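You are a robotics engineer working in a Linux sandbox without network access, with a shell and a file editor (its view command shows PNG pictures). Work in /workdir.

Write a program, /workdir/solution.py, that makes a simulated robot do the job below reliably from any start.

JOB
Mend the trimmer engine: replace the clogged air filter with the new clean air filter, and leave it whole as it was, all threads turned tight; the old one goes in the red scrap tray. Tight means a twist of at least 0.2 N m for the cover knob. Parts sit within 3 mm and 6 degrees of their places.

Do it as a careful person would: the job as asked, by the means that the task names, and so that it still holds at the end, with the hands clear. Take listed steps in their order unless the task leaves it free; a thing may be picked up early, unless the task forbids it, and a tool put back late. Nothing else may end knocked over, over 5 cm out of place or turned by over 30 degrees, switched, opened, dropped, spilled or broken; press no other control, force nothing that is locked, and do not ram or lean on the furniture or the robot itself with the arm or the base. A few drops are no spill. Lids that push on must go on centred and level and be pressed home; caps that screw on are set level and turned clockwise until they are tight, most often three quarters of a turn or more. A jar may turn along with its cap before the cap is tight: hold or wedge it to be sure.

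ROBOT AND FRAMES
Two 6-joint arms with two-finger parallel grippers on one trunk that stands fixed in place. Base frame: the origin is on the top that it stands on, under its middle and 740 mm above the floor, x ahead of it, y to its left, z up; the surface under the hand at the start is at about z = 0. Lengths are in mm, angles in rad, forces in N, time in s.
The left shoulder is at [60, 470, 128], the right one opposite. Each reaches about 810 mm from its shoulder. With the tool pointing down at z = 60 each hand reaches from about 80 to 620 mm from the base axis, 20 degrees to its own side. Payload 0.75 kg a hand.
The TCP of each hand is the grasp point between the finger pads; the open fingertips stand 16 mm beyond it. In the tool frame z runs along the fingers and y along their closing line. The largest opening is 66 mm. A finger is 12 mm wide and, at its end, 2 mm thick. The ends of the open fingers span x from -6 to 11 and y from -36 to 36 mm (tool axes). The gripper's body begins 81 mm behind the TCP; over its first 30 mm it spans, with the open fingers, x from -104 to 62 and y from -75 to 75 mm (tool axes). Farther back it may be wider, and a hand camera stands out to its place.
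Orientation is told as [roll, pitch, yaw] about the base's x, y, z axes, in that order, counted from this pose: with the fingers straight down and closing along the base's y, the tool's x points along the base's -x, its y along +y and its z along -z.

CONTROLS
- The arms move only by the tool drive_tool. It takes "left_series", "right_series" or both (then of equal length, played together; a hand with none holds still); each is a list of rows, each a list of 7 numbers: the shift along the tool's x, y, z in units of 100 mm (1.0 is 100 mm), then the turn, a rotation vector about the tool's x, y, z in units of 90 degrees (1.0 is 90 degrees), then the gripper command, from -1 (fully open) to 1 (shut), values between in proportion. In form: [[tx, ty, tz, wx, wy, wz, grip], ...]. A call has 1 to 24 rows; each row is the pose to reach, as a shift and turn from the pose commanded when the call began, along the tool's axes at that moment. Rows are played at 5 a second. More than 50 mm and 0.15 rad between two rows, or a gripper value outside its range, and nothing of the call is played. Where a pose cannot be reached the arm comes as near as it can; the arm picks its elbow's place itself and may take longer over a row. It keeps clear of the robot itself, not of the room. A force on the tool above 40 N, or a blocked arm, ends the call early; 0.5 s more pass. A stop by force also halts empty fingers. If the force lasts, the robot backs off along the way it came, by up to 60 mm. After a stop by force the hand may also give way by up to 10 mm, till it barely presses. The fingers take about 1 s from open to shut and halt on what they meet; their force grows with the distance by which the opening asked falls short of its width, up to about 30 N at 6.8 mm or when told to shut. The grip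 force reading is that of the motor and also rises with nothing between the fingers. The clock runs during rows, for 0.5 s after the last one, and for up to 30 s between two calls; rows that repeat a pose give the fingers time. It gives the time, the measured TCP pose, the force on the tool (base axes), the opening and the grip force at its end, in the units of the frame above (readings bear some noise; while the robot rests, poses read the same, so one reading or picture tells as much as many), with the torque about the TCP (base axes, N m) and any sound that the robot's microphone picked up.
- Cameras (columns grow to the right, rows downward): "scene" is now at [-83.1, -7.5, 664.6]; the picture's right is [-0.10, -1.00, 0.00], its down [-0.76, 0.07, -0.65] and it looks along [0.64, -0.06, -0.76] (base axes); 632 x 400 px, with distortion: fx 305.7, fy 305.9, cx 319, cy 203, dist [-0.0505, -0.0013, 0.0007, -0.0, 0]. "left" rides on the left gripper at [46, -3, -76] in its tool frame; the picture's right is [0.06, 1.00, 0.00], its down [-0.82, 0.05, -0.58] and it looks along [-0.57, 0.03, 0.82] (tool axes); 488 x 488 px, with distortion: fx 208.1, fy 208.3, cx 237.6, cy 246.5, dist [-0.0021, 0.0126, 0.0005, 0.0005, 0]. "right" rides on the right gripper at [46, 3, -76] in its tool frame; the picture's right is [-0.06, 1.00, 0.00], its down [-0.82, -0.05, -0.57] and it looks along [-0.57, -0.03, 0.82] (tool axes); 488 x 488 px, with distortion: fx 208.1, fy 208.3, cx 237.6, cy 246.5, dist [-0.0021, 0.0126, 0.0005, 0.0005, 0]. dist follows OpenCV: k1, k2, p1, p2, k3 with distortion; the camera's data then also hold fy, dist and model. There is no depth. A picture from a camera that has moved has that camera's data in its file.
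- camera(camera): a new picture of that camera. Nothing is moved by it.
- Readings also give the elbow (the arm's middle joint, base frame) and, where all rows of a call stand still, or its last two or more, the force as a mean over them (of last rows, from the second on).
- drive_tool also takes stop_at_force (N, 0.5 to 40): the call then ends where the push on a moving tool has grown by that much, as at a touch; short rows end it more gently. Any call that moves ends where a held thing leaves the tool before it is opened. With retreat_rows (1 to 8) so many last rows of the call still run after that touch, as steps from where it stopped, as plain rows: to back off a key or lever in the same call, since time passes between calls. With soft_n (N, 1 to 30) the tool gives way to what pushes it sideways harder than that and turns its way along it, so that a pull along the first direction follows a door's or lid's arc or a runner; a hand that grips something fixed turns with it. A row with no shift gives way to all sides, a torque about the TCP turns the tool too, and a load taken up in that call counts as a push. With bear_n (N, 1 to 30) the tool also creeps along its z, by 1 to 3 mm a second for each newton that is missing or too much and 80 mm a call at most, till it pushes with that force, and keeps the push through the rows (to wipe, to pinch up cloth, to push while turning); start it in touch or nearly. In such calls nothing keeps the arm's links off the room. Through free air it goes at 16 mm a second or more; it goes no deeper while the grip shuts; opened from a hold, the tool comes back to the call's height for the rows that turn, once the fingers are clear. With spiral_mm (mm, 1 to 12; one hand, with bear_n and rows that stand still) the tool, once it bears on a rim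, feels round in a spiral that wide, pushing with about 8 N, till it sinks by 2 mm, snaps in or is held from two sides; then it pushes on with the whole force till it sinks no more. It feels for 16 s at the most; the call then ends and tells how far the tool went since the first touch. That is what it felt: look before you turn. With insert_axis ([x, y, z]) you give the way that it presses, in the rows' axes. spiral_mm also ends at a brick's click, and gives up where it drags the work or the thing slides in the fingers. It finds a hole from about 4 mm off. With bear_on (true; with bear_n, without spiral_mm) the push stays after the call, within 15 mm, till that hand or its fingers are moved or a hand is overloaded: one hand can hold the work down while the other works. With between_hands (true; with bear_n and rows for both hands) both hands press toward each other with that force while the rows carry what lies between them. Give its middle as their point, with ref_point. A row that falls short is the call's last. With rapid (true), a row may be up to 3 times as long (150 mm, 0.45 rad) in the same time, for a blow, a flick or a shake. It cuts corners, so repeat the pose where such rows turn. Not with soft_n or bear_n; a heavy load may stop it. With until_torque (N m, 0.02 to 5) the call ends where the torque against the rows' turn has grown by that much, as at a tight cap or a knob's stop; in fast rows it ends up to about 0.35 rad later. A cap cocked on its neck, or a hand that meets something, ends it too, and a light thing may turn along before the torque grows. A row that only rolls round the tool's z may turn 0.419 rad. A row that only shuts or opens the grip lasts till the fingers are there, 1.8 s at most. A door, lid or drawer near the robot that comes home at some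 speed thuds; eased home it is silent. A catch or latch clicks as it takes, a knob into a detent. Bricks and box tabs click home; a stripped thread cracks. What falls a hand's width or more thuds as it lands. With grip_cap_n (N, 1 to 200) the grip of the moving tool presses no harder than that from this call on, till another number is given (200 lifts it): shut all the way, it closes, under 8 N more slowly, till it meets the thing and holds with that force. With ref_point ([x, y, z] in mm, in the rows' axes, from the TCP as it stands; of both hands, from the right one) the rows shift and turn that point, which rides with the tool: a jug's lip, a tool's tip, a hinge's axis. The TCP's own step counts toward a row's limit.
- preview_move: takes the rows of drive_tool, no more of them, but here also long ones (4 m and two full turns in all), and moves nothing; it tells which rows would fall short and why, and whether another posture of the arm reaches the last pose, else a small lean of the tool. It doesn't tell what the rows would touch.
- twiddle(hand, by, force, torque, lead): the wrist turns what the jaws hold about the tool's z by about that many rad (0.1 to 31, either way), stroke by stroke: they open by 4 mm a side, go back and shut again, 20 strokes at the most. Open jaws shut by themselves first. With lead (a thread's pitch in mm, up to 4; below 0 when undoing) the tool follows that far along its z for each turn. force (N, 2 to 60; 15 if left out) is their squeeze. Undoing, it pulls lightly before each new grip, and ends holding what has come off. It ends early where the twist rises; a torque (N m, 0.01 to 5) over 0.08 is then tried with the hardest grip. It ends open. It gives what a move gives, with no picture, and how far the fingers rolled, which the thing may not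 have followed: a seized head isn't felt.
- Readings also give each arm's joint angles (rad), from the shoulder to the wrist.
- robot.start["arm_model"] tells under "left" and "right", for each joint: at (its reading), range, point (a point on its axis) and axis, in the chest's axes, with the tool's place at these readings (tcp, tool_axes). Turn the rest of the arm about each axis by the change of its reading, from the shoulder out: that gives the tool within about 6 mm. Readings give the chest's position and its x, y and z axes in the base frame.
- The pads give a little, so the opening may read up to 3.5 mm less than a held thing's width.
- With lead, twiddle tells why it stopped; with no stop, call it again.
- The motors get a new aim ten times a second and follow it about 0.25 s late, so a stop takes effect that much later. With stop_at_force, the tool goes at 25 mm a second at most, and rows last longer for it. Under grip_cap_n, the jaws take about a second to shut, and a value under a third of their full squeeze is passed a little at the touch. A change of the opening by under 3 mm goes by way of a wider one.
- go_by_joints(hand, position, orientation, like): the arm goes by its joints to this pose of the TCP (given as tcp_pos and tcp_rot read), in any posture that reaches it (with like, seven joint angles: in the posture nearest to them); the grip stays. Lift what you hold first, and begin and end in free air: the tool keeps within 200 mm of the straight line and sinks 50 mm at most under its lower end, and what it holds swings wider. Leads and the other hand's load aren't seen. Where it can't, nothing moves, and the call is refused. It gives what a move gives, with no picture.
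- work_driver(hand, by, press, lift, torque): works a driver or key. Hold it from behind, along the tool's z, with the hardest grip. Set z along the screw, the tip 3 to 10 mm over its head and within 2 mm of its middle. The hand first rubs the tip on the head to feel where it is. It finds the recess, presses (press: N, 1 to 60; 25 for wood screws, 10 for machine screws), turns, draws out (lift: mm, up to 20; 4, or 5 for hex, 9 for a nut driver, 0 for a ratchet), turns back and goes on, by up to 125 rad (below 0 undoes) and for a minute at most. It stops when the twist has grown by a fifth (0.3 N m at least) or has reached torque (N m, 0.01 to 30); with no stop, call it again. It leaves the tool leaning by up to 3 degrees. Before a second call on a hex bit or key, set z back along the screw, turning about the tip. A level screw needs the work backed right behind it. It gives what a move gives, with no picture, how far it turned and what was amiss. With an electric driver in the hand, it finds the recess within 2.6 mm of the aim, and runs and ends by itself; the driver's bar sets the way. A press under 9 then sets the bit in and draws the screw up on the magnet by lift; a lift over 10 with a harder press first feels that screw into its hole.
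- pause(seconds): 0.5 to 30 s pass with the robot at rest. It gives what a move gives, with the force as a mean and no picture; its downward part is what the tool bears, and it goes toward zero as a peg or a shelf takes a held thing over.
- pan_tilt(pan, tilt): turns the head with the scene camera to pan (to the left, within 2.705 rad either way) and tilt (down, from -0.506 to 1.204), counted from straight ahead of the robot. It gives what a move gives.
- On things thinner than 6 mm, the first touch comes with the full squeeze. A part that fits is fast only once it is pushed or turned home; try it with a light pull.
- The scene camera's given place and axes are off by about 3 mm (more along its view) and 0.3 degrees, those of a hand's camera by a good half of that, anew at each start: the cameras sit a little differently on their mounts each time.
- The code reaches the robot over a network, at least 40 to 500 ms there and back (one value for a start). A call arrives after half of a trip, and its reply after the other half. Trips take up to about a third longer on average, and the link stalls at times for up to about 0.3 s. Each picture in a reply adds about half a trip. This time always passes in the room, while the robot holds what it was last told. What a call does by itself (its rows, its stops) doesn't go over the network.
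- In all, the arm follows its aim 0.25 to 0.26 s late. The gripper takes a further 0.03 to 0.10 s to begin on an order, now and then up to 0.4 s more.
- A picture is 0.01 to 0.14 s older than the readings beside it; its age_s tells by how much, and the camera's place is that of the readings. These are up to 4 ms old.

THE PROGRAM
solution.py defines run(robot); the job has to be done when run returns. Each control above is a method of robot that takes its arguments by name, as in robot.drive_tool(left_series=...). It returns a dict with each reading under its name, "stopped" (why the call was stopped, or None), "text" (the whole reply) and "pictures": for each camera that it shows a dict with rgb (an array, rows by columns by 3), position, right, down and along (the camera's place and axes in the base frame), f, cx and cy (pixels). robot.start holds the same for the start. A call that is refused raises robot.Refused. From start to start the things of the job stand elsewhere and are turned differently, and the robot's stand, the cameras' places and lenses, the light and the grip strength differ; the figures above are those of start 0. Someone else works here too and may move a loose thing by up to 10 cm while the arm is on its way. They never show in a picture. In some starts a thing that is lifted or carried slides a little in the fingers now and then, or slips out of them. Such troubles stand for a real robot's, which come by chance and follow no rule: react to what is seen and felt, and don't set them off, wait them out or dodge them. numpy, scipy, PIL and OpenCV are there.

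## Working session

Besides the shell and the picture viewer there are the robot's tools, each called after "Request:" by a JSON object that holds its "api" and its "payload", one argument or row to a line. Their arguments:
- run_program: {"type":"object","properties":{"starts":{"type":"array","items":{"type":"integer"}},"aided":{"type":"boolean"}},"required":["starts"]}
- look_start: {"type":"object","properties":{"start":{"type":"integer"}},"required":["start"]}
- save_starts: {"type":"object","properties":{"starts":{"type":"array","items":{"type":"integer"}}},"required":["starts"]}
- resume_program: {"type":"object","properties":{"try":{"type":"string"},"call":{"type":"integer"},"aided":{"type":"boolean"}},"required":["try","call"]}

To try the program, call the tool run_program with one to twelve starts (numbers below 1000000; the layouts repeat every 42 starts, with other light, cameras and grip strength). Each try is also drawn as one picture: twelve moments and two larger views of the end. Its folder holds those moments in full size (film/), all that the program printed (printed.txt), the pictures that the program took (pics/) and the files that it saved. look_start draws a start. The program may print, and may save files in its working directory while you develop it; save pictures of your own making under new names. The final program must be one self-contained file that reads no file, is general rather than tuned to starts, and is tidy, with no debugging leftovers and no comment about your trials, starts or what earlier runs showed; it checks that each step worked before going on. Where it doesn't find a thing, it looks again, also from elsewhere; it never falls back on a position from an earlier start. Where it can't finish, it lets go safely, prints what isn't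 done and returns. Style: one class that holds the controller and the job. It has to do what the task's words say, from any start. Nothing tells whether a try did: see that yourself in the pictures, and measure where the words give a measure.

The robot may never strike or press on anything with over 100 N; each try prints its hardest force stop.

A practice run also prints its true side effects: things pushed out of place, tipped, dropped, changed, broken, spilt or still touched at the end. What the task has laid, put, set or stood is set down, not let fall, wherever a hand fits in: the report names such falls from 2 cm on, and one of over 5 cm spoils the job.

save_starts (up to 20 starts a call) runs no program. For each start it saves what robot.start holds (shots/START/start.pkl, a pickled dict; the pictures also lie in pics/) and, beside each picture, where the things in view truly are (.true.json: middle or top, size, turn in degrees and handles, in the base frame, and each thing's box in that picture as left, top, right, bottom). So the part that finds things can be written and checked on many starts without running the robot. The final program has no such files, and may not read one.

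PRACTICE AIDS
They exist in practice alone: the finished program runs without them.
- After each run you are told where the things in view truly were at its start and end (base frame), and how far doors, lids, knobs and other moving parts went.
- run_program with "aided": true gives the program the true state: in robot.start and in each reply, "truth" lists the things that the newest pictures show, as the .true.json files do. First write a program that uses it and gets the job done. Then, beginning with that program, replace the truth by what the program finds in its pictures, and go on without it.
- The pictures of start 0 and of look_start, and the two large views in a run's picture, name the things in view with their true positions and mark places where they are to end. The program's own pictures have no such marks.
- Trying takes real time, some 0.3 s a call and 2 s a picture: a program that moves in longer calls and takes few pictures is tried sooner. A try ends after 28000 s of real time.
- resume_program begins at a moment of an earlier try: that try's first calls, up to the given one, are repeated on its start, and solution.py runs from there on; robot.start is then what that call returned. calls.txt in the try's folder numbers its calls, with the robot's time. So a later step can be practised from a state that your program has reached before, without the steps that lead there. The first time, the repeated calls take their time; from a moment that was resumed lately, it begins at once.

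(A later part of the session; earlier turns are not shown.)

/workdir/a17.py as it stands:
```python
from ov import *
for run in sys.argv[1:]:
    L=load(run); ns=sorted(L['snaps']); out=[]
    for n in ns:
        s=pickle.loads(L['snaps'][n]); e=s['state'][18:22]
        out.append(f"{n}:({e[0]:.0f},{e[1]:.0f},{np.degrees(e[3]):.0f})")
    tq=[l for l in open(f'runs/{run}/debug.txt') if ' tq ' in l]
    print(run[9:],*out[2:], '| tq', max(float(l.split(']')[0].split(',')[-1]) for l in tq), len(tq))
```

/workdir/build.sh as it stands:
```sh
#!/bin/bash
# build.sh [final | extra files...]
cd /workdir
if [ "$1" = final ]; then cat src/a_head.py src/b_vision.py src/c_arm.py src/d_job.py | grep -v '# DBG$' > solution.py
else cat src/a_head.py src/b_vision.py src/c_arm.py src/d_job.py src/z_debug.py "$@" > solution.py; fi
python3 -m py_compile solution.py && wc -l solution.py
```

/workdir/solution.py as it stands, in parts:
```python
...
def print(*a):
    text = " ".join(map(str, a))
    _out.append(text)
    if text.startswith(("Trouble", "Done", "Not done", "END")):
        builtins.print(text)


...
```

View /workdir/v/a.png

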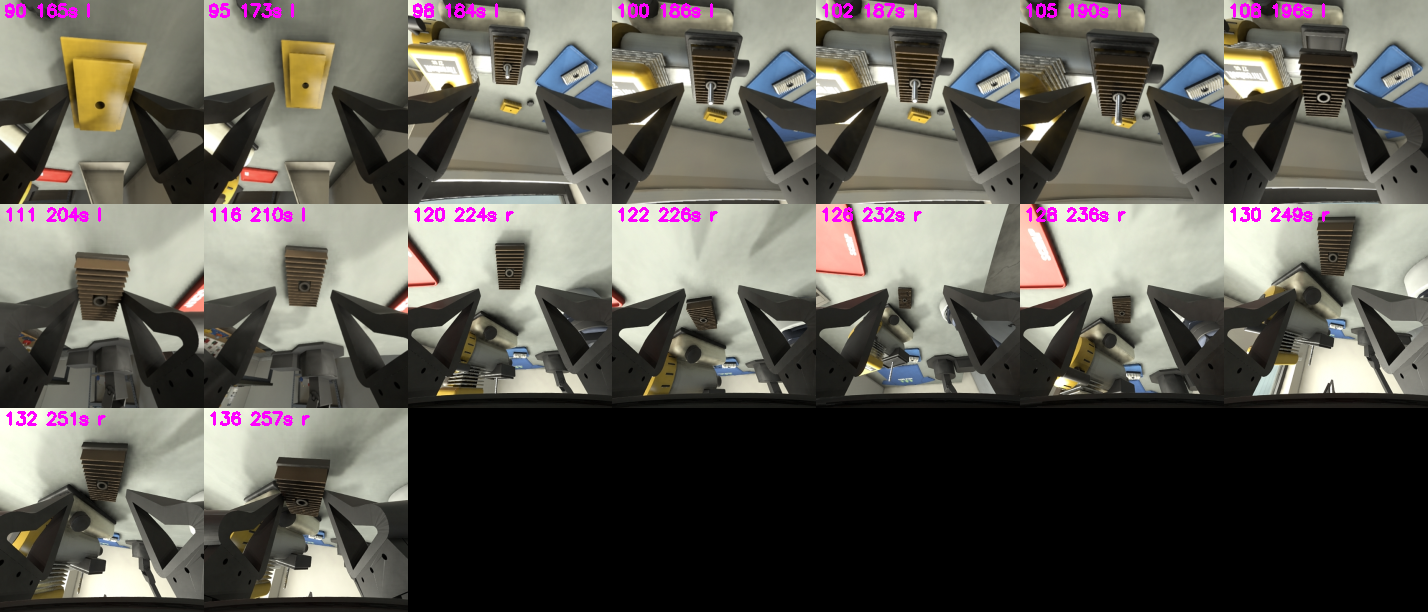

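Request:
{"api": "run_program", "payload": {
  "starts": [259,260,261,262,263,264,265,267,268,269,270,271]
}}

```text
start 259: the program ran to its end; ended at 546 s after 317 calls; force stops 0; side effects: none; picture: runs/037_start259/film.png
truly, at the start (base frame, mm): trimmer engine middle [256.0, 10.0, 99.0], turned -131.0 degrees; clean air filter middle [352.0, 305.0, 15.0], turned 47.0 degrees; filter cover middle [293.0, 49.0, 157.0], turned -131.0 degrees; cover knob middle [293.0, 49.0, 186.0], turned -131.0 degrees; scrap tray top [248.0, -259.0, 4.0], turned -98.0 degrees; red scrap tray middle [248.0, -259.0, 6.0], turned -98.0 degrees; engine leaflet middle [530.0, -238.0, 133.0], turned -87.0 degrees; blue spares tray middle [376.0, 289.0, 6.0], turned -102.0 degrees
truly, at the end (base frame, mm): trimmer engine middle [257.0, 12.0, 99.0], turned -131.0 degrees; filter cover middle [292.0, 51.0, 157.0], turned -131.0 degrees; cover knob middle [293.0, 51.0, 186.0], turned 101.0 degrees; clogged air filter middle [242.0, -267.0, 15.0], turned 173.0 degrees; scrap tray top [248.0, -259.0, 4.0], turned -98.0 degrees; red scrap tray middle [248.0, -259.0, 6.0], turned -98.0 degrees; blue spares tray middle [376.0, 289.0, 6.0], turned -102.0 degrees; engine leaflet middle [530.0, -238.0, 133.0], turned -87.0 degrees; blue t-shirt middle [396.0, 696.0, 2.0], its own corners (two of the hem, then the upper outer ends) [[229.0, 465.0, 2.0], [562.0, 465.0, 2.0], [648.0, 811.0, 3.0], [143.0, 811.0, 3.0]], the middle of its top edge [396.0, 899.0, 2.0], 100% lying open
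Done: the clean filter is in and the knob is tight.
END t 546.0 calls 317 cpu 73

start 260: the program ran to its end; ended at 548 s after 281 calls; force stops 0; side effects: none; picture: runs/037_start260/film.png
truly, at the start (base frame, mm): trimmer engine middle [251.0, 36.0, 99.0], turned -50.0 degrees; clean air filter middle [210.0, 244.0, 11.0], turned 85.0 degrees; filter cover middle [218.0, 77.0, 157.0], turned -50.0 degrees; cover knob middle [218.0, 77.0, 186.0], turned -50.0 degrees; scrap tray top [283.0, -227.0, 4.0], turned -76.0 degrees; blue spares tray middle [406.0, 382.0, 6.0], turned -100.0 degrees; red scrap tray middle [283.0, -227.0, 6.0], turned -76.0 degrees; engine leaflet middle [548.0, -241.0, 133.0], turned -99.0 degrees
truly, at the end (base frame, mm): trimmer engine middle [250.0, 36.0, 99.0], turned -50.0 degrees; filter cover middle [218.0, 79.0, 157.0], turned -50.0 degrees; cover knob middle [218.0, 78.0, 186.0], turned 133.0 degrees; clogged air filter middle [280.0, -231.0, 15.0], turned -30.0 degrees; scrap tray top [283.0, -227.0, 4.0], turned -76.0 degrees; blue spares tray middle [406.0, 382.0, 6.0], turned -100.0 degrees; red scrap tray middle [283.0, -227.0, 6.0], turned -76.0 degrees; engine leaflet middle [548.0, -241.0, 133.0], turned -99.0 degrees
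Done: the clean filter is in and the knob is tight.
END t 548.0 calls 281 cpu 63

start 261: the program ran to its end; ended at 486 s after 268 calls; force stops 0; side effects: none; picture: runs/037_start261/film.png
truly, at the start (base frame, mm): trimmer engine middle [217.0, 38.0, 99.0], turned -64.0 degrees; clean air filter middle [324.0, 217.0, 11.0], turned 94.0 degrees; filter cover middle [195.0, 86.0, 157.0], turned -64.0 degrees; cover knob middle [195.0, 86.0, 186.0], turned -64.0 degrees; scrap tray top [200.0, -215.0, 4.0], turned -111.0 degrees; red scrap tray middle [200.0, -215.0, 6.0], turned -111.0 degrees; blue spares tray middle [259.0, 389.0, 6.0], turned -95.0 degrees; engine leaflet middle [494.0, -273.0, 133.0], turned -92.0 degrees
truly, at the end (base frame, mm): trimmer engine middle [216.0, 39.0, 99.0], turned -64.0 degrees; filter cover middle [194.0, 88.0, 157.0], turned -64.0 degrees; cover knob middle [194.0, 87.0, 186.0], turned -166.0 degrees; clogged air filter middle [193.0, -217.0, 15.0], turned 23.0 degrees; scrap tray top [200.0, -215.0, 4.0], turned -111.0 degrees; blue spares tray middle [259.0, 389.0, 6.0], turned -95.0 degrees; engine leaflet middle [494.0, -273.0, 133.0], turned -92.0 degrees; red scrap tray middle [200.0, -215.0, 6.0], turned -111.0 degrees; blue t-shirt middle [346.0, 746.0, 2.0], its own corners (two of the hem, then the upper outer ends) [[179.0, 515.0, 2.0], [512.0, 515.0, 2.0], [598.0, 861.0, 3.0], [94.0, 861.0, 3.0]], the middle of its top edge [346.0, 949.0, 2.0], 100% lying open
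Trouble when trying to fit the cover: the cover isn't where it was
Done: the clean filter is in and the knob is tight.
END t 486.4 calls 268 cpu 65

start 262: the program ran to its end; ended at 526 s after 306 calls; force stops 0; side effects: none; picture: runs/037_start262/film.png
truly, at the start (base frame, mm): trimmer engine middle [238.0, 57.0, 99.0], turned -94.0 degrees; clean air filter middle [288.0, 294.0, 15.0], turned -151.0 degrees; filter cover middle [244.0, 109.0, 157.0], turned -94.0 degrees; cover knob middle [244.0, 109.0, 186.0], turned -94.0 degrees; scrap tray top [269.0, -266.0, 4.0], turned -74.0 degrees; blue spares tray middle [299.0, 316.0, 6.0], turned -56.0 degrees; red scrap tray middle [269.0, -266.0, 6.0], turned -74.0 degrees; engine leaflet middle [541.0, -248.0, 133.0], turned -89.0 degrees
truly, at the end (base frame, mm): trimmer engine middle [239.0, 59.0, 99.0], turned -92.0 degrees; filter cover middle [243.0, 112.0, 157.0], turned -92.0 degrees; cover knob middle [243.0, 112.0, 186.0], turned 140.0 degrees; clogged air filter middle [264.0, -271.0, 15.0], turned 106.0 degrees; scrap tray top [269.0, -266.0, 4.0], turned -74.0 degrees; blue spares tray middle [299.0, 316.0, 6.0], turned -56.0 degrees; red scrap tray middle [269.0, -266.0, 6.0], turned -74.0 degrees; engine leaflet middle [541.0, -248.0, 133.0], turned -89.0 degrees; blue t-shirt middle [396.0, 696.0, 2.0], its own corners (two of the hem, then the upper outer ends) [[229.0, 465.0, 2.0], [562.0, 465.0, 2.0], [648.0, 811.0, 3.0], [144.0, 811.0, 3.0]], the middle of its top edge [396.0, 899.0, 2.0], 100% lying open
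Trouble when trying to put the clogged filter in the red tray: the clogged filter isn't where it was
Done: the clean filter is in and the knob is tight.
END t 526.2 calls 306 cpu 78

start 263: the program ran to its end; ended at 539 s after 302 calls; force stops 0; side effects: none; picture: runs/037_start263/film.png
truly, at the start (base frame, mm): trimmer engine middle [227.0, 85.0, 99.0], turned -63.0 degrees; clean air filter middle [279.0, 371.0, 15.0], turned 18.0 degrees; filter cover middle [204.0, 134.0, 157.0], turned -63.0 degrees; cover knob middle [204.0, 134.0, 186.0], turned -63.0 degrees; scrap tray top [331.0, -236.0, 4.0], turned -122.0 degrees; blue spares tray middle [244.0, 387.0, 6.0], turned -90.0 degrees; red scrap tray middle [331.0, -236.0, 6.0], turned -122.0 degrees
truly, at the end (base frame, mm): trimmer engine middle [226.0, 86.0, 99.0], turned -63.0 degrees; filter cover middle [203.0, 135.0, 157.0], turned -63.0 degrees; cover knob middle [204.0, 134.0, 186.0], turned 132.0 degrees; clogged air filter middle [329.0, -243.0, 15.0], turned 58.0 degrees; scrap tray top [332.0, -236.0, 4.0], turned -122.0 degrees; blue spares tray middle [244.0, 387.0, 6.0], turned -90.0 degrees; red scrap tray middle [332.0, -236.0, 6.0], turned -122.0 degrees
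Done: the clean filter is in and the knob is tight.
END t 539.2 calls 302 cpu 69

start 264: the program ran to its end; ended at 490 s after 269 calls; force stops 0; side effects: none; picture: runs/037_start264/film.png
truly, at the start (base frame, mm): trimmer engine middle [333.0, 101.0, 99.0], turned -38.0 degrees; clean air filter middle [306.0, 302.0, 15.0], turned -84.0 degrees; filter cover middle [292.0, 135.0, 157.0], turned -38.0 degrees; cover knob middle [292.0, 135.0, 186.0], turned -38.0 degrees; scrap tray top [213.0, -195.0, 4.0], turned -71.0 degrees; blue spares tray middle [333.0, 353.0, 6.0], turned -84.0 degrees; engine leaflet middle [502.0, -273.0, 133.0], turned -85.0 degrees; red scrap tray middle [213.0, -195.0, 6.0], turned -71.0 degrees
truly, at the end (base frame, mm): trimmer engine middle [329.0, 102.0, 99.0], turned -40.0 degrees; filter cover middle [290.0, 137.0, 157.0], turned -39.0 degrees; cover knob middle [289.0, 137.0, 186.0], turned 175.0 degrees; clogged air filter middle [214.0, -192.0, 15.0], turned -160.0 degrees; scrap tray top [213.0, -195.0, 4.0], turned -71.0 degrees; blue spares tray middle [333.0, 353.0, 6.0], turned -84.0 degrees; engine leaflet middle [502.0, -273.0, 133.0], turned -85.0 degrees; red scrap tray middle [213.0, -195.0, 6.0], turned -71.0 degrees; blue t-shirt middle [346.0, 746.0, 2.0], its own corners (two of the hem, then the upper outer ends) [[179.0, 515.0, 2.0], [512.0, 515.0, 2.0], [598.0, 861.0, 3.0], [94.0, 861.0, 3.0]], the middle of its top edge [346.0, 949.0, 2.0], 100% lying open
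Done: the clean filter is in and the knob is tight.
END t 489.6 calls 269 cpu 61

start 265: the program ran to its end; ended at 488 s after 284 calls; force stops 0; side effects: none; picture: runs/037_start265/film.png
truly, at the start (base frame, mm): trimmer engine middle [307.0, 38.0, 99.0], turned -157.0 degrees; clean air filter middle [319.0, 258.0, 15.0], turned 115.0 degrees; filter cover middle [356.0, 57.0, 157.0], turned -157.0 degrees; cover knob middle [356.0, 57.0, 186.0], turned -157.0 degrees; scrap tray top [287.0, -257.0, 4.0], turned -103.0 degrees; blue spares tray middle [297.0, 274.0, 6.0], turned -118.0 degrees; red scrap tray middle [287.0, -257.0, 6.0], turned -103.0 degrees; engine leaflet middle [540.0, -335.0, 133.0], turned -85.0 degrees
truly, at the end (base frame, mm): trimmer engine middle [307.0, 43.0, 99.0], turned -154.0 degrees; filter cover middle [356.0, 66.0, 157.0], turned -154.0 degrees; cover knob middle [356.0, 65.0, 186.0], turned 59.0 degrees; clogged air filter middle [288.0, -258.0, 15.0], turned 77.0 degrees; scrap tray top [288.0, -257.0, 4.0], turned -103.0 degrees; blue spares tray middle [297.0, 274.0, 6.0], turned -118.0 degrees; red scrap tray middle [288.0, -257.0, 6.0], turned -103.0 degrees; engine leaflet middle [540.0, -335.0, 133.0], turned -85.0 degrees; blue t-shirt middle [396.0, 696.0, 2.0], its own corners (two of the hem, then the upper outer ends) [[229.0, 465.0, 2.0], [562.0, 465.0, 2.0], [648.0, 811.0, 3.0], [143.0, 811.0, 3.0]], the middle of its top edge [396.0, 899.0, 2.0], 100% lying open
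Trouble when trying to put the clogged filter in the red tray: something is in the way of the clogged filter
Done: the clean filter is in and the knob is tight.
END t 488.2 calls 284 cpu 63

start 267: the program ran to its end; ended at 518 s after 306 calls; force stops 0; side effects: none; picture: runs/037_start267/film.png
truly, at the start (base frame, mm): trimmer engine middle [293.0, 14.0, 99.0], turned -77.0 degrees; clean air filter middle [236.0, 206.0, 11.0], turned -67.0 degrees; filter cover middle [283.0, 66.0, 157.0], turned -77.0 degrees; cover knob middle [283.0, 66.0, 186.0], turned -77.0 degrees; scrap tray top [326.0, -236.0, 4.0], turned -115.0 degrees; red scrap tray middle [326.0, -236.0, 6.0], turned -115.0 degrees; blue spares tray middle [269.0, 329.0, 6.0], turned -65.0 degrees; engine leaflet middle [567.0, -322.0, 133.0], turned -90.0 degrees
truly, at the end (base frame, mm): trimmer engine middle [294.0, 17.0, 99.0], turned -76.0 degrees; filter cover middle [283.0, 69.0, 157.0], turned -76.0 degrees; cover knob middle [283.0, 69.0, 186.0], turned 138.0 degrees; clogged air filter middle [323.0, -238.0, 15.0], turned -69.0 degrees; scrap tray top [326.0, -236.0, 4.0], turned -115.0 degrees; blue spares tray middle [275.0, 324.0, 6.0], turned -67.0 degrees; red scrap tray middle [326.0, -236.0, 6.0], turned -115.0 degrees; engine leaflet middle [567.0, -322.0, 133.0], turned -90.0 degrees; blue t-shirt middle [396.0, 696.0, 2.0], its own corners (two of the hem, then the upper outer ends) [[229.0, 465.0, 2.0], [562.0, 465.0, 2.0], [648.0, 811.0, 3.0], [143.0, 811.0, 3.0]], the middle of its top edge [396.0, 899.0, 2.0], 100% lying open
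Trouble when trying to put the clogged filter in the red tray: the clogged filter has left the fingers
Done: the clean filter is in and the knob is tight.
END t 517.9 calls 306 cpu 67

start 268: the program ran to its end; ended at 502 s after 287 calls; force stops 0; side effects: none; picture: runs/037_start268/film.png
truly, at the start (base frame, mm): trimmer engine middle [175.0, -18.0, 99.0], turned -78.0 degrees; clean air filter middle [253.0, 244.0, 15.0], turned -172.0 degrees; filter cover middle [166.0, 34.0, 157.0], turned -78.0 degrees; cover knob middle [166.0, 34.0, 186.0], turned -78.0 degrees; scrap tray top [221.0, -319.0, 4.0], turned -71.0 degrees; engine leaflet middle [488.0, -344.0, 133.0], turned -88.0 degrees; blue spares tray middle [288.0, 254.0, 6.0], turned -67.0 degrees; red scrap tray middle [221.0, -319.0, 6.0], turned -71.0 degrees
truly, at the end (base frame, mm): trimmer engine middle [173.0, -14.0, 99.0], turned -79.0 degrees; filter cover middle [164.0, 38.0, 157.0], turned -79.0 degrees; cover knob middle [165.0, 39.0, 186.0], turned 155.0 degrees; clogged air filter middle [216.0, -321.0, 15.0], turned -71.0 degrees; scrap tray top [221.0, -319.0, 4.0], turned -71.0 degrees; red scrap tray middle [221.0, -319.0, 6.0], turned -71.0 degrees; engine leaflet middle [488.0, -344.0, 133.0], turned -88.0 degrees; blue spares tray middle [288.0, 254.0, 6.0], turned -67.0 degrees; blue t-shirt middle [346.0, 646.0, 2.0], its own corners (two of the hem, then the upper outer ends) [[179.0, 415.0, 2.0], [512.0, 415.0, 2.0], [598.0, 761.0, 3.0], [94.0, 761.0, 3.0]], the middle of its top edge [346.0, 849.0, 2.0], 100% lying open
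Done: the clean filter is in and the knob is tight.
END t 501.7 calls 287 cpu 63

start 269: the program ran to its end; ended at 498 s after 283 calls; force stops 0; side effects: none; picture: runs/037_start269/film.png
truly, at the start (base frame, mm): trimmer engine middle [198.0, 32.0, 99.0], turned -104.0 degrees; clean air filter middle [377.0, 159.0, 11.0], turned 56.0 degrees; filter cover middle [213.0, 83.0, 157.0], turned -104.0 degrees; cover knob middle [213.0, 83.0, 186.0], turned -104.0 degrees; scrap tray top [332.0, -211.0, 4.0], turned -82.0 degrees; red scrap tray middle [332.0, -211.0, 6.0], turned -82.0 degrees; blue spares tray middle [352.0, 335.0, 6.0], turned -96.0 degrees; engine leaflet middle [607.0, -271.0, 133.0], turned -86.0 degrees
truly, at the end (base frame, mm): trimmer engine middle [198.0, 34.0, 99.0], turned -103.0 degrees; filter cover middle [212.0, 86.0, 157.0], turned -103.0 degrees; cover knob middle [212.0, 85.0, 186.0], turned 140.0 degrees; clogged air filter middle [328.0, -214.0, 15.0], turned 98.0 degrees; scrap tray top [332.0, -211.0, 4.0], turned -82.0 degrees; blue spares tray middle [352.0, 335.0, 6.0], turned -96.0 degrees; red scrap tray middle [332.0, -211.0, 6.0], turned -82.0 degrees; engine leaflet middle [607.0, -271.0, 133.0], turned -86.0 degrees
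Done: the clean filter is in and the knob is tight.
END t 498.4 calls 283 cpu 68

start 270: the program ran to its end; ended at 603 s after 343 calls; force stops 0; side effects: none; picture: runs/037_start270/film.png
truly, at the start (base frame, mm): trimmer engine middle [300.0, 24.0, 99.0], turned -92.0 degrees; clean air filter middle [296.0, 204.0, 11.0], turned -19.0 degrees; filter cover middle [304.0, 77.0, 157.0], turned -92.0 degrees; cover knob middle [304.0, 77.0, 186.0], turned -92.0 degrees; scrap tray top [261.0, -247.0, 4.0], turned -78.0 degrees; red scrap tray middle [261.0, -247.0, 6.0], turned -78.0 degrees; engine leaflet middle [525.0, -271.0, 133.0], turned -92.0 degrees; blue spares tray middle [332.0, 375.0, 6.0], turned -58.0 degrees
truly, at the end (base frame, mm): trimmer engine middle [300.0, 27.0, 99.0], turned -91.0 degrees; filter cover middle [304.0, 79.0, 157.0], turned -91.0 degrees; cover knob middle [303.0, 80.0, 186.0], turned 142.0 degrees; clogged air filter middle [259.0, -246.0, 15.0], turned 57.0 degrees; scrap tray top [261.0, -247.0, 4.0], turned -78.0 degrees; blue spares tray middle [332.0, 375.0, 6.0], turned -58.0 degrees; red scrap tray middle [261.0, -247.0, 6.0], turned -78.0 degrees; engine leaflet middle [525.0, -271.0, 133.0], turned -92.0 degrees; blue t-shirt middle [346.0, 746.0, 2.0], its own corners (two of the hem, then the upper outer ends) [[179.0, 515.0, 2.0], [512.0, 515.0, 2.0], [598.0, 861.0, 3.0], [93.0, 861.0, 3.0]], the middle of its top edge [346.0, 949.0, 2.0], 100% lying open
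Trouble when trying to fit the clean filter: the clean filter isn't where it was
Trouble when trying to fit the clean filter: the clean filter has left the fingers
Done: the clean filter is in and the knob is tight.
END t 603.1 calls 343 cpu 96

start 271: the program ran to its end; ended at 481 s after 279 calls; force stops 0; side effects: none; picture: runs/037_start271/film.png
truly, at the start (base frame, mm): trimmer engine middle [215.0, 10.0, 99.0], turned -131.0 degrees; clean air filter middle [341.0, 345.0, 15.0], turned -143.0 degrees; filter cover middle [251.0, 49.0, 157.0], turned -131.0 degrees; cover knob middle [251.0, 49.0, 186.0], turned -131.0 degrees; scrap tray top [266.0, -266.0, 4.0], turned -90.0 degrees; red scrap tray middle [266.0, -266.0, 6.0], turned -90.0 degrees; blue spares tray middle [333.0, 312.0, 6.0], turned -64.0 degrees; engine leaflet middle [556.0, -205.0, 133.0], turned -97.0 degrees
truly, at the end (base frame, mm): trimmer engine middle [215.0, 12.0, 99.0], turned -130.0 degrees; filter cover middle [251.0, 52.0, 157.0], turned -130.0 degrees; cover knob middle [250.0, 52.0, 186.0], turned 92.0 degrees; clogged air filter middle [264.0, -273.0, 15.0], turned 90.0 degrees; scrap tray top [266.0, -266.0, 4.0], turned -90.0 degrees; blue spares tray middle [333.0, 312.0, 6.0], turned -64.0 degrees; red scrap tray middle [266.0, -266.0, 6.0], turned -90.0 degrees; blue t-shirt middle [396.0, 696.0, 2.0], its own corners (two of the hem, then the upper outer ends) [[229.0, 465.0, 2.0], [562.0, 465.0, 2.0], [648.0, 811.0, 3.0], [144.0, 811.0, 3.0]], the middle of its top edge [396.0, 899.0, 2.0], 100% lying open; engine leaflet middle [556.0, -205.0, 133.0], turned -97.0 degrees
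Trouble when trying to fit the cover: the cover isn't where it was
Done: the clean filter is in and the knob is tight.
END t 481.1 calls 279 cpu 68
```

```bash
cd /workdir; python a17.py $(ls runs | grep 037_) 2>&1 | cut -c1-200 | tail -26; grep -n -B16 -A22 "in the way" runs/037_start265/debug.txt | cut -c1-190
```

```text
259 12:(298,51,-132) 71:(297,52,-131) 79:(298,52,-131) 100:(298,52,-130) 143:(298,52,-131) 178:(298,52,-131) 207:(298,52,-131) 251:(297,53,-130) 313:(296,55,-130) 316:(297,55,-130) | tq 0.34 9
260 12:(224,82,-49) 69:(223,84,-49) 77:(223,84,-49) 96:(223,83,-49) 126:(222,82,-50) 156:(221,84,-50) 183:(222,82,-50) 220:(222,83,-50) 277:(221,84,-50) 280:(222,84,-50) | tq 0.31 7
261 12:(195,87,-63) 70:(195,88,-64) 78:(196,88,-63) 95:(196,88,-63) 117:(195,88,-64) 141:(195,88,-64) 145:(195,88,-64) 147:(195,88,-64) 151:(195,88,-64) 183:(195,88,-64) 206:(195,88,-64) 264:(195,89,-
262 12:(239,111,-91) 65:(237,113,-88) 73:(238,114,-87) 93:(239,114,-88) 122:(240,115,-92) 124:(240,115,-92) 128:(241,115,-92) 145:(240,115,-92) 181:(242,114,-92) 212:(241,114,-92) 244:(240,115,-92) 30
263 12:(206,134,-63) 71:(205,135,-61) 79:(205,135,-62) 96:(206,133,-62) 140:(205,134,-63) 168:(205,136,-62) 206:(205,135,-62) 235:(204,136,-62) 298:(203,137,-62) 301:(203,137,-62) | tq 0.31 6
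264 12:(293,136,-37) 62:(292,137,-38) 70:(291,137,-38) 98:(292,137,-38) 121:(291,139,-38) 145:(291,138,-38) 169:(291,137,-38) 200:(291,137,-38) 263:(288,139,-39) 268:(288,139,-39) | tq 0.33 9
265 12:(356,55,-156) 71:(355,58,-156) 79:(356,58,-156) 95:(356,57,-156) 114:(357,57,-157) 115:(357,57,-157) 149:(356,57,-157) 176:(356,57,-157) 198:(356,57,-157) 220:(354,59,-157) 280:(354,64,-156) 28
267 12:(289,62,-78) 70:(288,65,-77) 78:(289,65,-77) 94:(289,65,-77) 107:(289,65,-77) 109:(289,65,-77) 113:(289,64,-77) 135:(289,64,-77) 166:(290,65,-77) 196:(290,65,-77) 232:(289,66,-77) 302:(289,67,-
268 12:(168,31,-77) 72:(169,32,-79) 80:(169,32,-79) 98:(169,32,-79) 120:(169,31,-79) 149:(169,31,-79) 184:(169,32,-79) 217:(169,31,-79) 283:(168,34,-79) 286:(168,34,-79) | tq 0.32 8
269 12:(217,85,-104) 67:(217,85,-104) 75:(216,85,-104) 92:(217,85,-104) 131:(217,85,-104) 163:(216,84,-103) 197:(217,84,-103) 225:(216,85,-103) 279:(215,87,-103) 282:(215,87,-103) | tq 0.33 5
270 12:(304,77,-92) 67:(304,78,-92) 75:(304,78,-92) 91:(304,78,-92) 135:(304,79,-92) 140:(304,78,-92) 142:(304,78,-92) 147:(304,78,-92) 157:(304,78,-92) 159:(304,78,-92) 163:(304,78,-92) 200:(305,78,-
271 12:(249,46,-132) 65:(248,49,-131) 73:(249,49,-131) 92:(250,48,-131) 114:(250,51,-130) 141:(250,50,-130) 145:(250,50,-130) 147:(250,50,-130) 151:(251,50,-130) 179:(250,50,-130) 210:(250,51,-130) 27
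135-    p106 old/left sup 0.96 n 161 strain 0 [-0.64  0.33  0.55] [ 0.36 -0.02 -0.07]
136-    p106 engine/ sup 0.93 n 137 strain 0 [-0.08  0.07 -0.1 ] [ 0.02 -0.05  0.06]
137-      = old [-0.53 -0.31 56.6 ] [0.17 0.04] yaw -0.0 inhand [-1.79  0.3   1.63] [-11.03   0.07]
138-[set_down old] n=106 t=185
139-    d108 t191 l to [ 128. -129.   58.] err [ 2.1   0.51 -3.38] [-0.87  0.16  0.17] F [1.1, -23.4, 0.1] w 44.4 n 22 
140-    p109 old/left sup 0.97 n 161 strain 0 [-0.03  0.05  0.03] [-0.07 -0.08 -0.03]
141-    p109 engine/ sup 0.00 n 0 strain 0 [0. 0. 0.] [0. 0. 0.]
142-      = inhand [-1.85  0.33  1.61] [-11.1    0.15]
143-    d110 t193 l to [ 128. -129.   37.] err [ 0.9  -0.16  0.05] [-0.11 -0.51 -0.13] F [1.3, -23.8, -2.2] w 44.4 n 3 
144-    ! 111 ["stopped in row 1 (left hand): the force on the tool changed by as much as was asked; the commanded pose now lies on the row's line"]
145-    d111 t194 l to [ 128. -129.   13.] err [ 0.41  0.36 21.86] [-0.   -0.52 -0.15] F [0.8, 5.8, -0.8] w 44.4 n 13 STOP
146-    ! 112 ["stopped in row 3 (left hand): the force on the tool changed by as much as was asked; the commanded pose now lies on the row's line"]
147-    d112 t196 l to [ 128. -129.    7.] err [ 0.24 -0.44 26.88] [ 0.27 -0.65 -0.16] F [0.4, -2.1, 0.0] w 44.4 n 14 STOP
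148-    ! 113 ["stopped in row 2 (left hand): the force on the tool changed by as much as was asked; the commanded pose now lies on the row's line"]
149-    d113 t197 l to [ 128. -129.    1.] err [-0.01  1.25 32.88] [-0.1  -0.23 -0.15] F [-0.2, 11.1, -1.5] w 44.4 n 17 STOP
150-    d114 t198 l to [ 128. -127.   64.] err [-0.62 -0.47  0.9 ] [ 0.42 -0.14  0.56] F [-0.1, -2.7, -5.4] w 44.4 n 3 
151:Trouble when trying to put the clogged filter in the red tray: something is in the way of the clogged filter
152-STEP draw the hands back at n=114 t=198 cpu=27 wall=284
153-[draw_back ] n=114 t=198
154-    d115 t200 l to [ 127. -125.  125.] err [-0.26  0.22  5.25] [ 0.38 -0.22  0.35] F [-0.8, 15.4, -3.6] w 44.4 n 7 
155-STEP put the clogged filter in the red tray at n=115 t=200 cpu=27 wall=286
156-[plan old] n=115 t=200
157-   -> ['left', ([0.0, -2.0, 1.0], 92, [-0.0, 0.19]), ([110.0, -150.0, 22.0], 158, [0.0, 0.0]), False] 1.1s
158-[set_down old] n=115 t=200
159-    d116 t205 l to [ 111. -148.   58.] err [-0.68  1.13  0.74] [0.58 0.48 0.17] F [-1.4, 10.0, 0.6] w 44.4 n 14 
160-    p117 old/left sup 0.92 n 161 strain 0 [ 0.01 -0.1   0.02] [0.1  0.13 0.03]
161-    p117 engine/ sup 0.00 n 0 strain 0 [0. 0. 0.] [0. 0. 0.]
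162-      = inhand [-1.76  0.32  1.58] [-11.     0.02]
163-    d118 t206 l to [ 110. -148.   37.] err [ 0.37 -0.83 -4.18] [0.03 0.06 0.19] F [2.1, -21.3, -0.4] w 44.4 n 4 
164-    ! 119 ["stopped in row 7 (left hand): the force on the tool changed by as much as was asked; the commanded pose now lies on the row's line"]
165-    d119 t208 l to [ 110. -148.   13.] err [-0.06 -0.7  11.6 ] [-0.34 -0.38  0.49] F [1.6, -17.8, 5.3] w 44.4 n 10 STOP
166-    d121 t211 l to [ 110. -148.   49.] err [-0.21 -0.84  6.61] [-0.15 -0.74  0.28] F [0.0, -1.4, -4.2] w 62.2 n 3 
167-    p122 engine/ sup 0.00 n 0 strain 0 [0. 0. 0.] [0. 0. 0.]
168-    p122 old/table sup 0.92 n 195 strain 1 [-0.59  0.16  1.16] [ 0.36 -0.08 -0.17]
169-[plan old] n=122 t=211
170-   -> ['right', ([0.0, 2.0, 4.0], -90, [-0.0, -0.2]), ([291.0, -255.0, 26.0], 77, [0.0, 0.0]), True] 0.1s
171-[reach_for right old] n=122 t=211
172-    d124 t220 l to [260. 423. 310.] err [-1.51  5.02 -2.4 ] [ 1.67  1.02 -0.36] F [4.8, -1.3, 3.6] w 62.2 n 37 
173-    d125 t224 r to [ 109. -153.  101.] err [-2.54 -0.03 -3.58] [ 0.76  0.4  -0.22] F [0.3, 1.1, 3.7] w 66.0 n 16 
```

```bash
cd /workdir; for s in 261 262 270 271; do echo == $s; grep -B3 -m1 "isn't where" runs/037_start$s/debug.txt | cut -c1-170;  grep -A12 -m1 "isn't where" runs/037_start$s/debug.txt | grep "places\|flat" | cut -c1-120; done
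```

```text
== 261
    d144 t255 l to [450. 188.  53.] err [-0.09  0.93  0.22] [ 0.11 -0.19  0.21] F [1.3, 0.5, 17.2] w 65.9 n 3 
    p145 engine/ sup 0.00 n 0 strain 0 [0. 0. 0.] [0. 0. 0.]
    p145 cover/table sup 0.15 n 138 strain 1 [ 0.22 -0.05 -0.19] [-0.15 -0.04  0.52]
Trouble when trying to fit the cover: the cover isn't where it was
   places [(0.77, array([420., 147.]), array([ 0., -0.,  1.])), (0.6, array([428., 183.]), array([-0., -1., -0.])), (0.5
== 262
    wide engine 0.75 0.76
    p122 engine/ sup 0.75 n 116 strain 1 [-3.33 -7.67  0.31] [-0.1   0.16  1.12]
    p122 old/table sup 0.05 n 194 strain 0 [-0.7   0.42 -0.15] [-0.03  0.16  0.15]
Trouble when trying to put the clogged filter in the red tray: the clogged filter isn't where it was
   places [(0.69, array([  65., -196.]), array([-0., -0.,  1.])), (0.59, array([  65., -196.]), array([-0.,  0., -1.])),
== 270
    d139 t261 l to [298. 210.  52.] err [ 0.35 -0.57  0.04] [ 0.1  -0.2   0.13] F [1.1, -0.2, 2.8] w 62.9 n 3 
    p140 engine/ sup 0.87 n 40 strain 1 [0.44 0.06 0.39] [ 0.04 -0.09 -0.  ]
    p140 new/table sup 0.02 n 190 strain 0 [-0.23 -0.12  0.06] [-0.    0.    0.04]
Trouble when trying to fit the clean filter: the clean filter isn't where it was
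   places [(0.66, array([379., 170.]), array([-0., -0.,  1.])), (0.65, array([378., 171.]), array([0., 0., 1.])), (0.56,
== 271
    d144 t243 l to [189. 250.  52.] err [-1.12 -0.61 -1.25] [-0.34  0.01  0.08] F [-0.4, -0.3, 3.5] w 65.9 n 3 
    p145 engine/ sup 0.00 n 0 strain 0 [0. 0. 0.] [0. 0. 0.]
    p145 cover/table sup 0.06 n 160 strain 0 [-0.16  0.06  0.02] [0.02 0.   0.21]
Trouble when trying to fit the cover: the cover isn't where it was
   places [(0.8, array([167., 168.]), array([ 0., -0.,  1.])), (0.49, array([164., 174.]), array([ 0.,  0., -1.])), (0.4
```

```bash
cd /workdir; python a17.py $(ls runs | grep 037_) 2>&1 | sed 's/ .*| / /' | tr '\n' ';'; echo; ./build.sh final; grep -c "DBG" solution.py; grep -n "print(\|open(\|pickle\|truth" solution.py | cut -c1-140; awk 'length>120' solution.py | wc -l; python -c "import solution; print(solution.run)"; cp solution.py final_038.py
```

```text
259 tq 0.34 9;260 tq 0.31 7;261 tq 0.32 4;262 tq 0.34 5;263 tq 0.31 6;264 tq 0.33 9;265 tq 0.32 6;267 tq 0.31 9;268 tq 0.32 8;269 tq 0.33 5;270 tq 0.31 17;271 tq 0.32 7;
1991 solution.py
0
1939:            print(f"Trouble when trying to {title}: {trouble}")
1987:        print("Not done: " + "; ".join(undone) if undone else "Done: the clean filter is in and the knob is tight.")
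0
<function run at 0x7f47db2d7b00>
```

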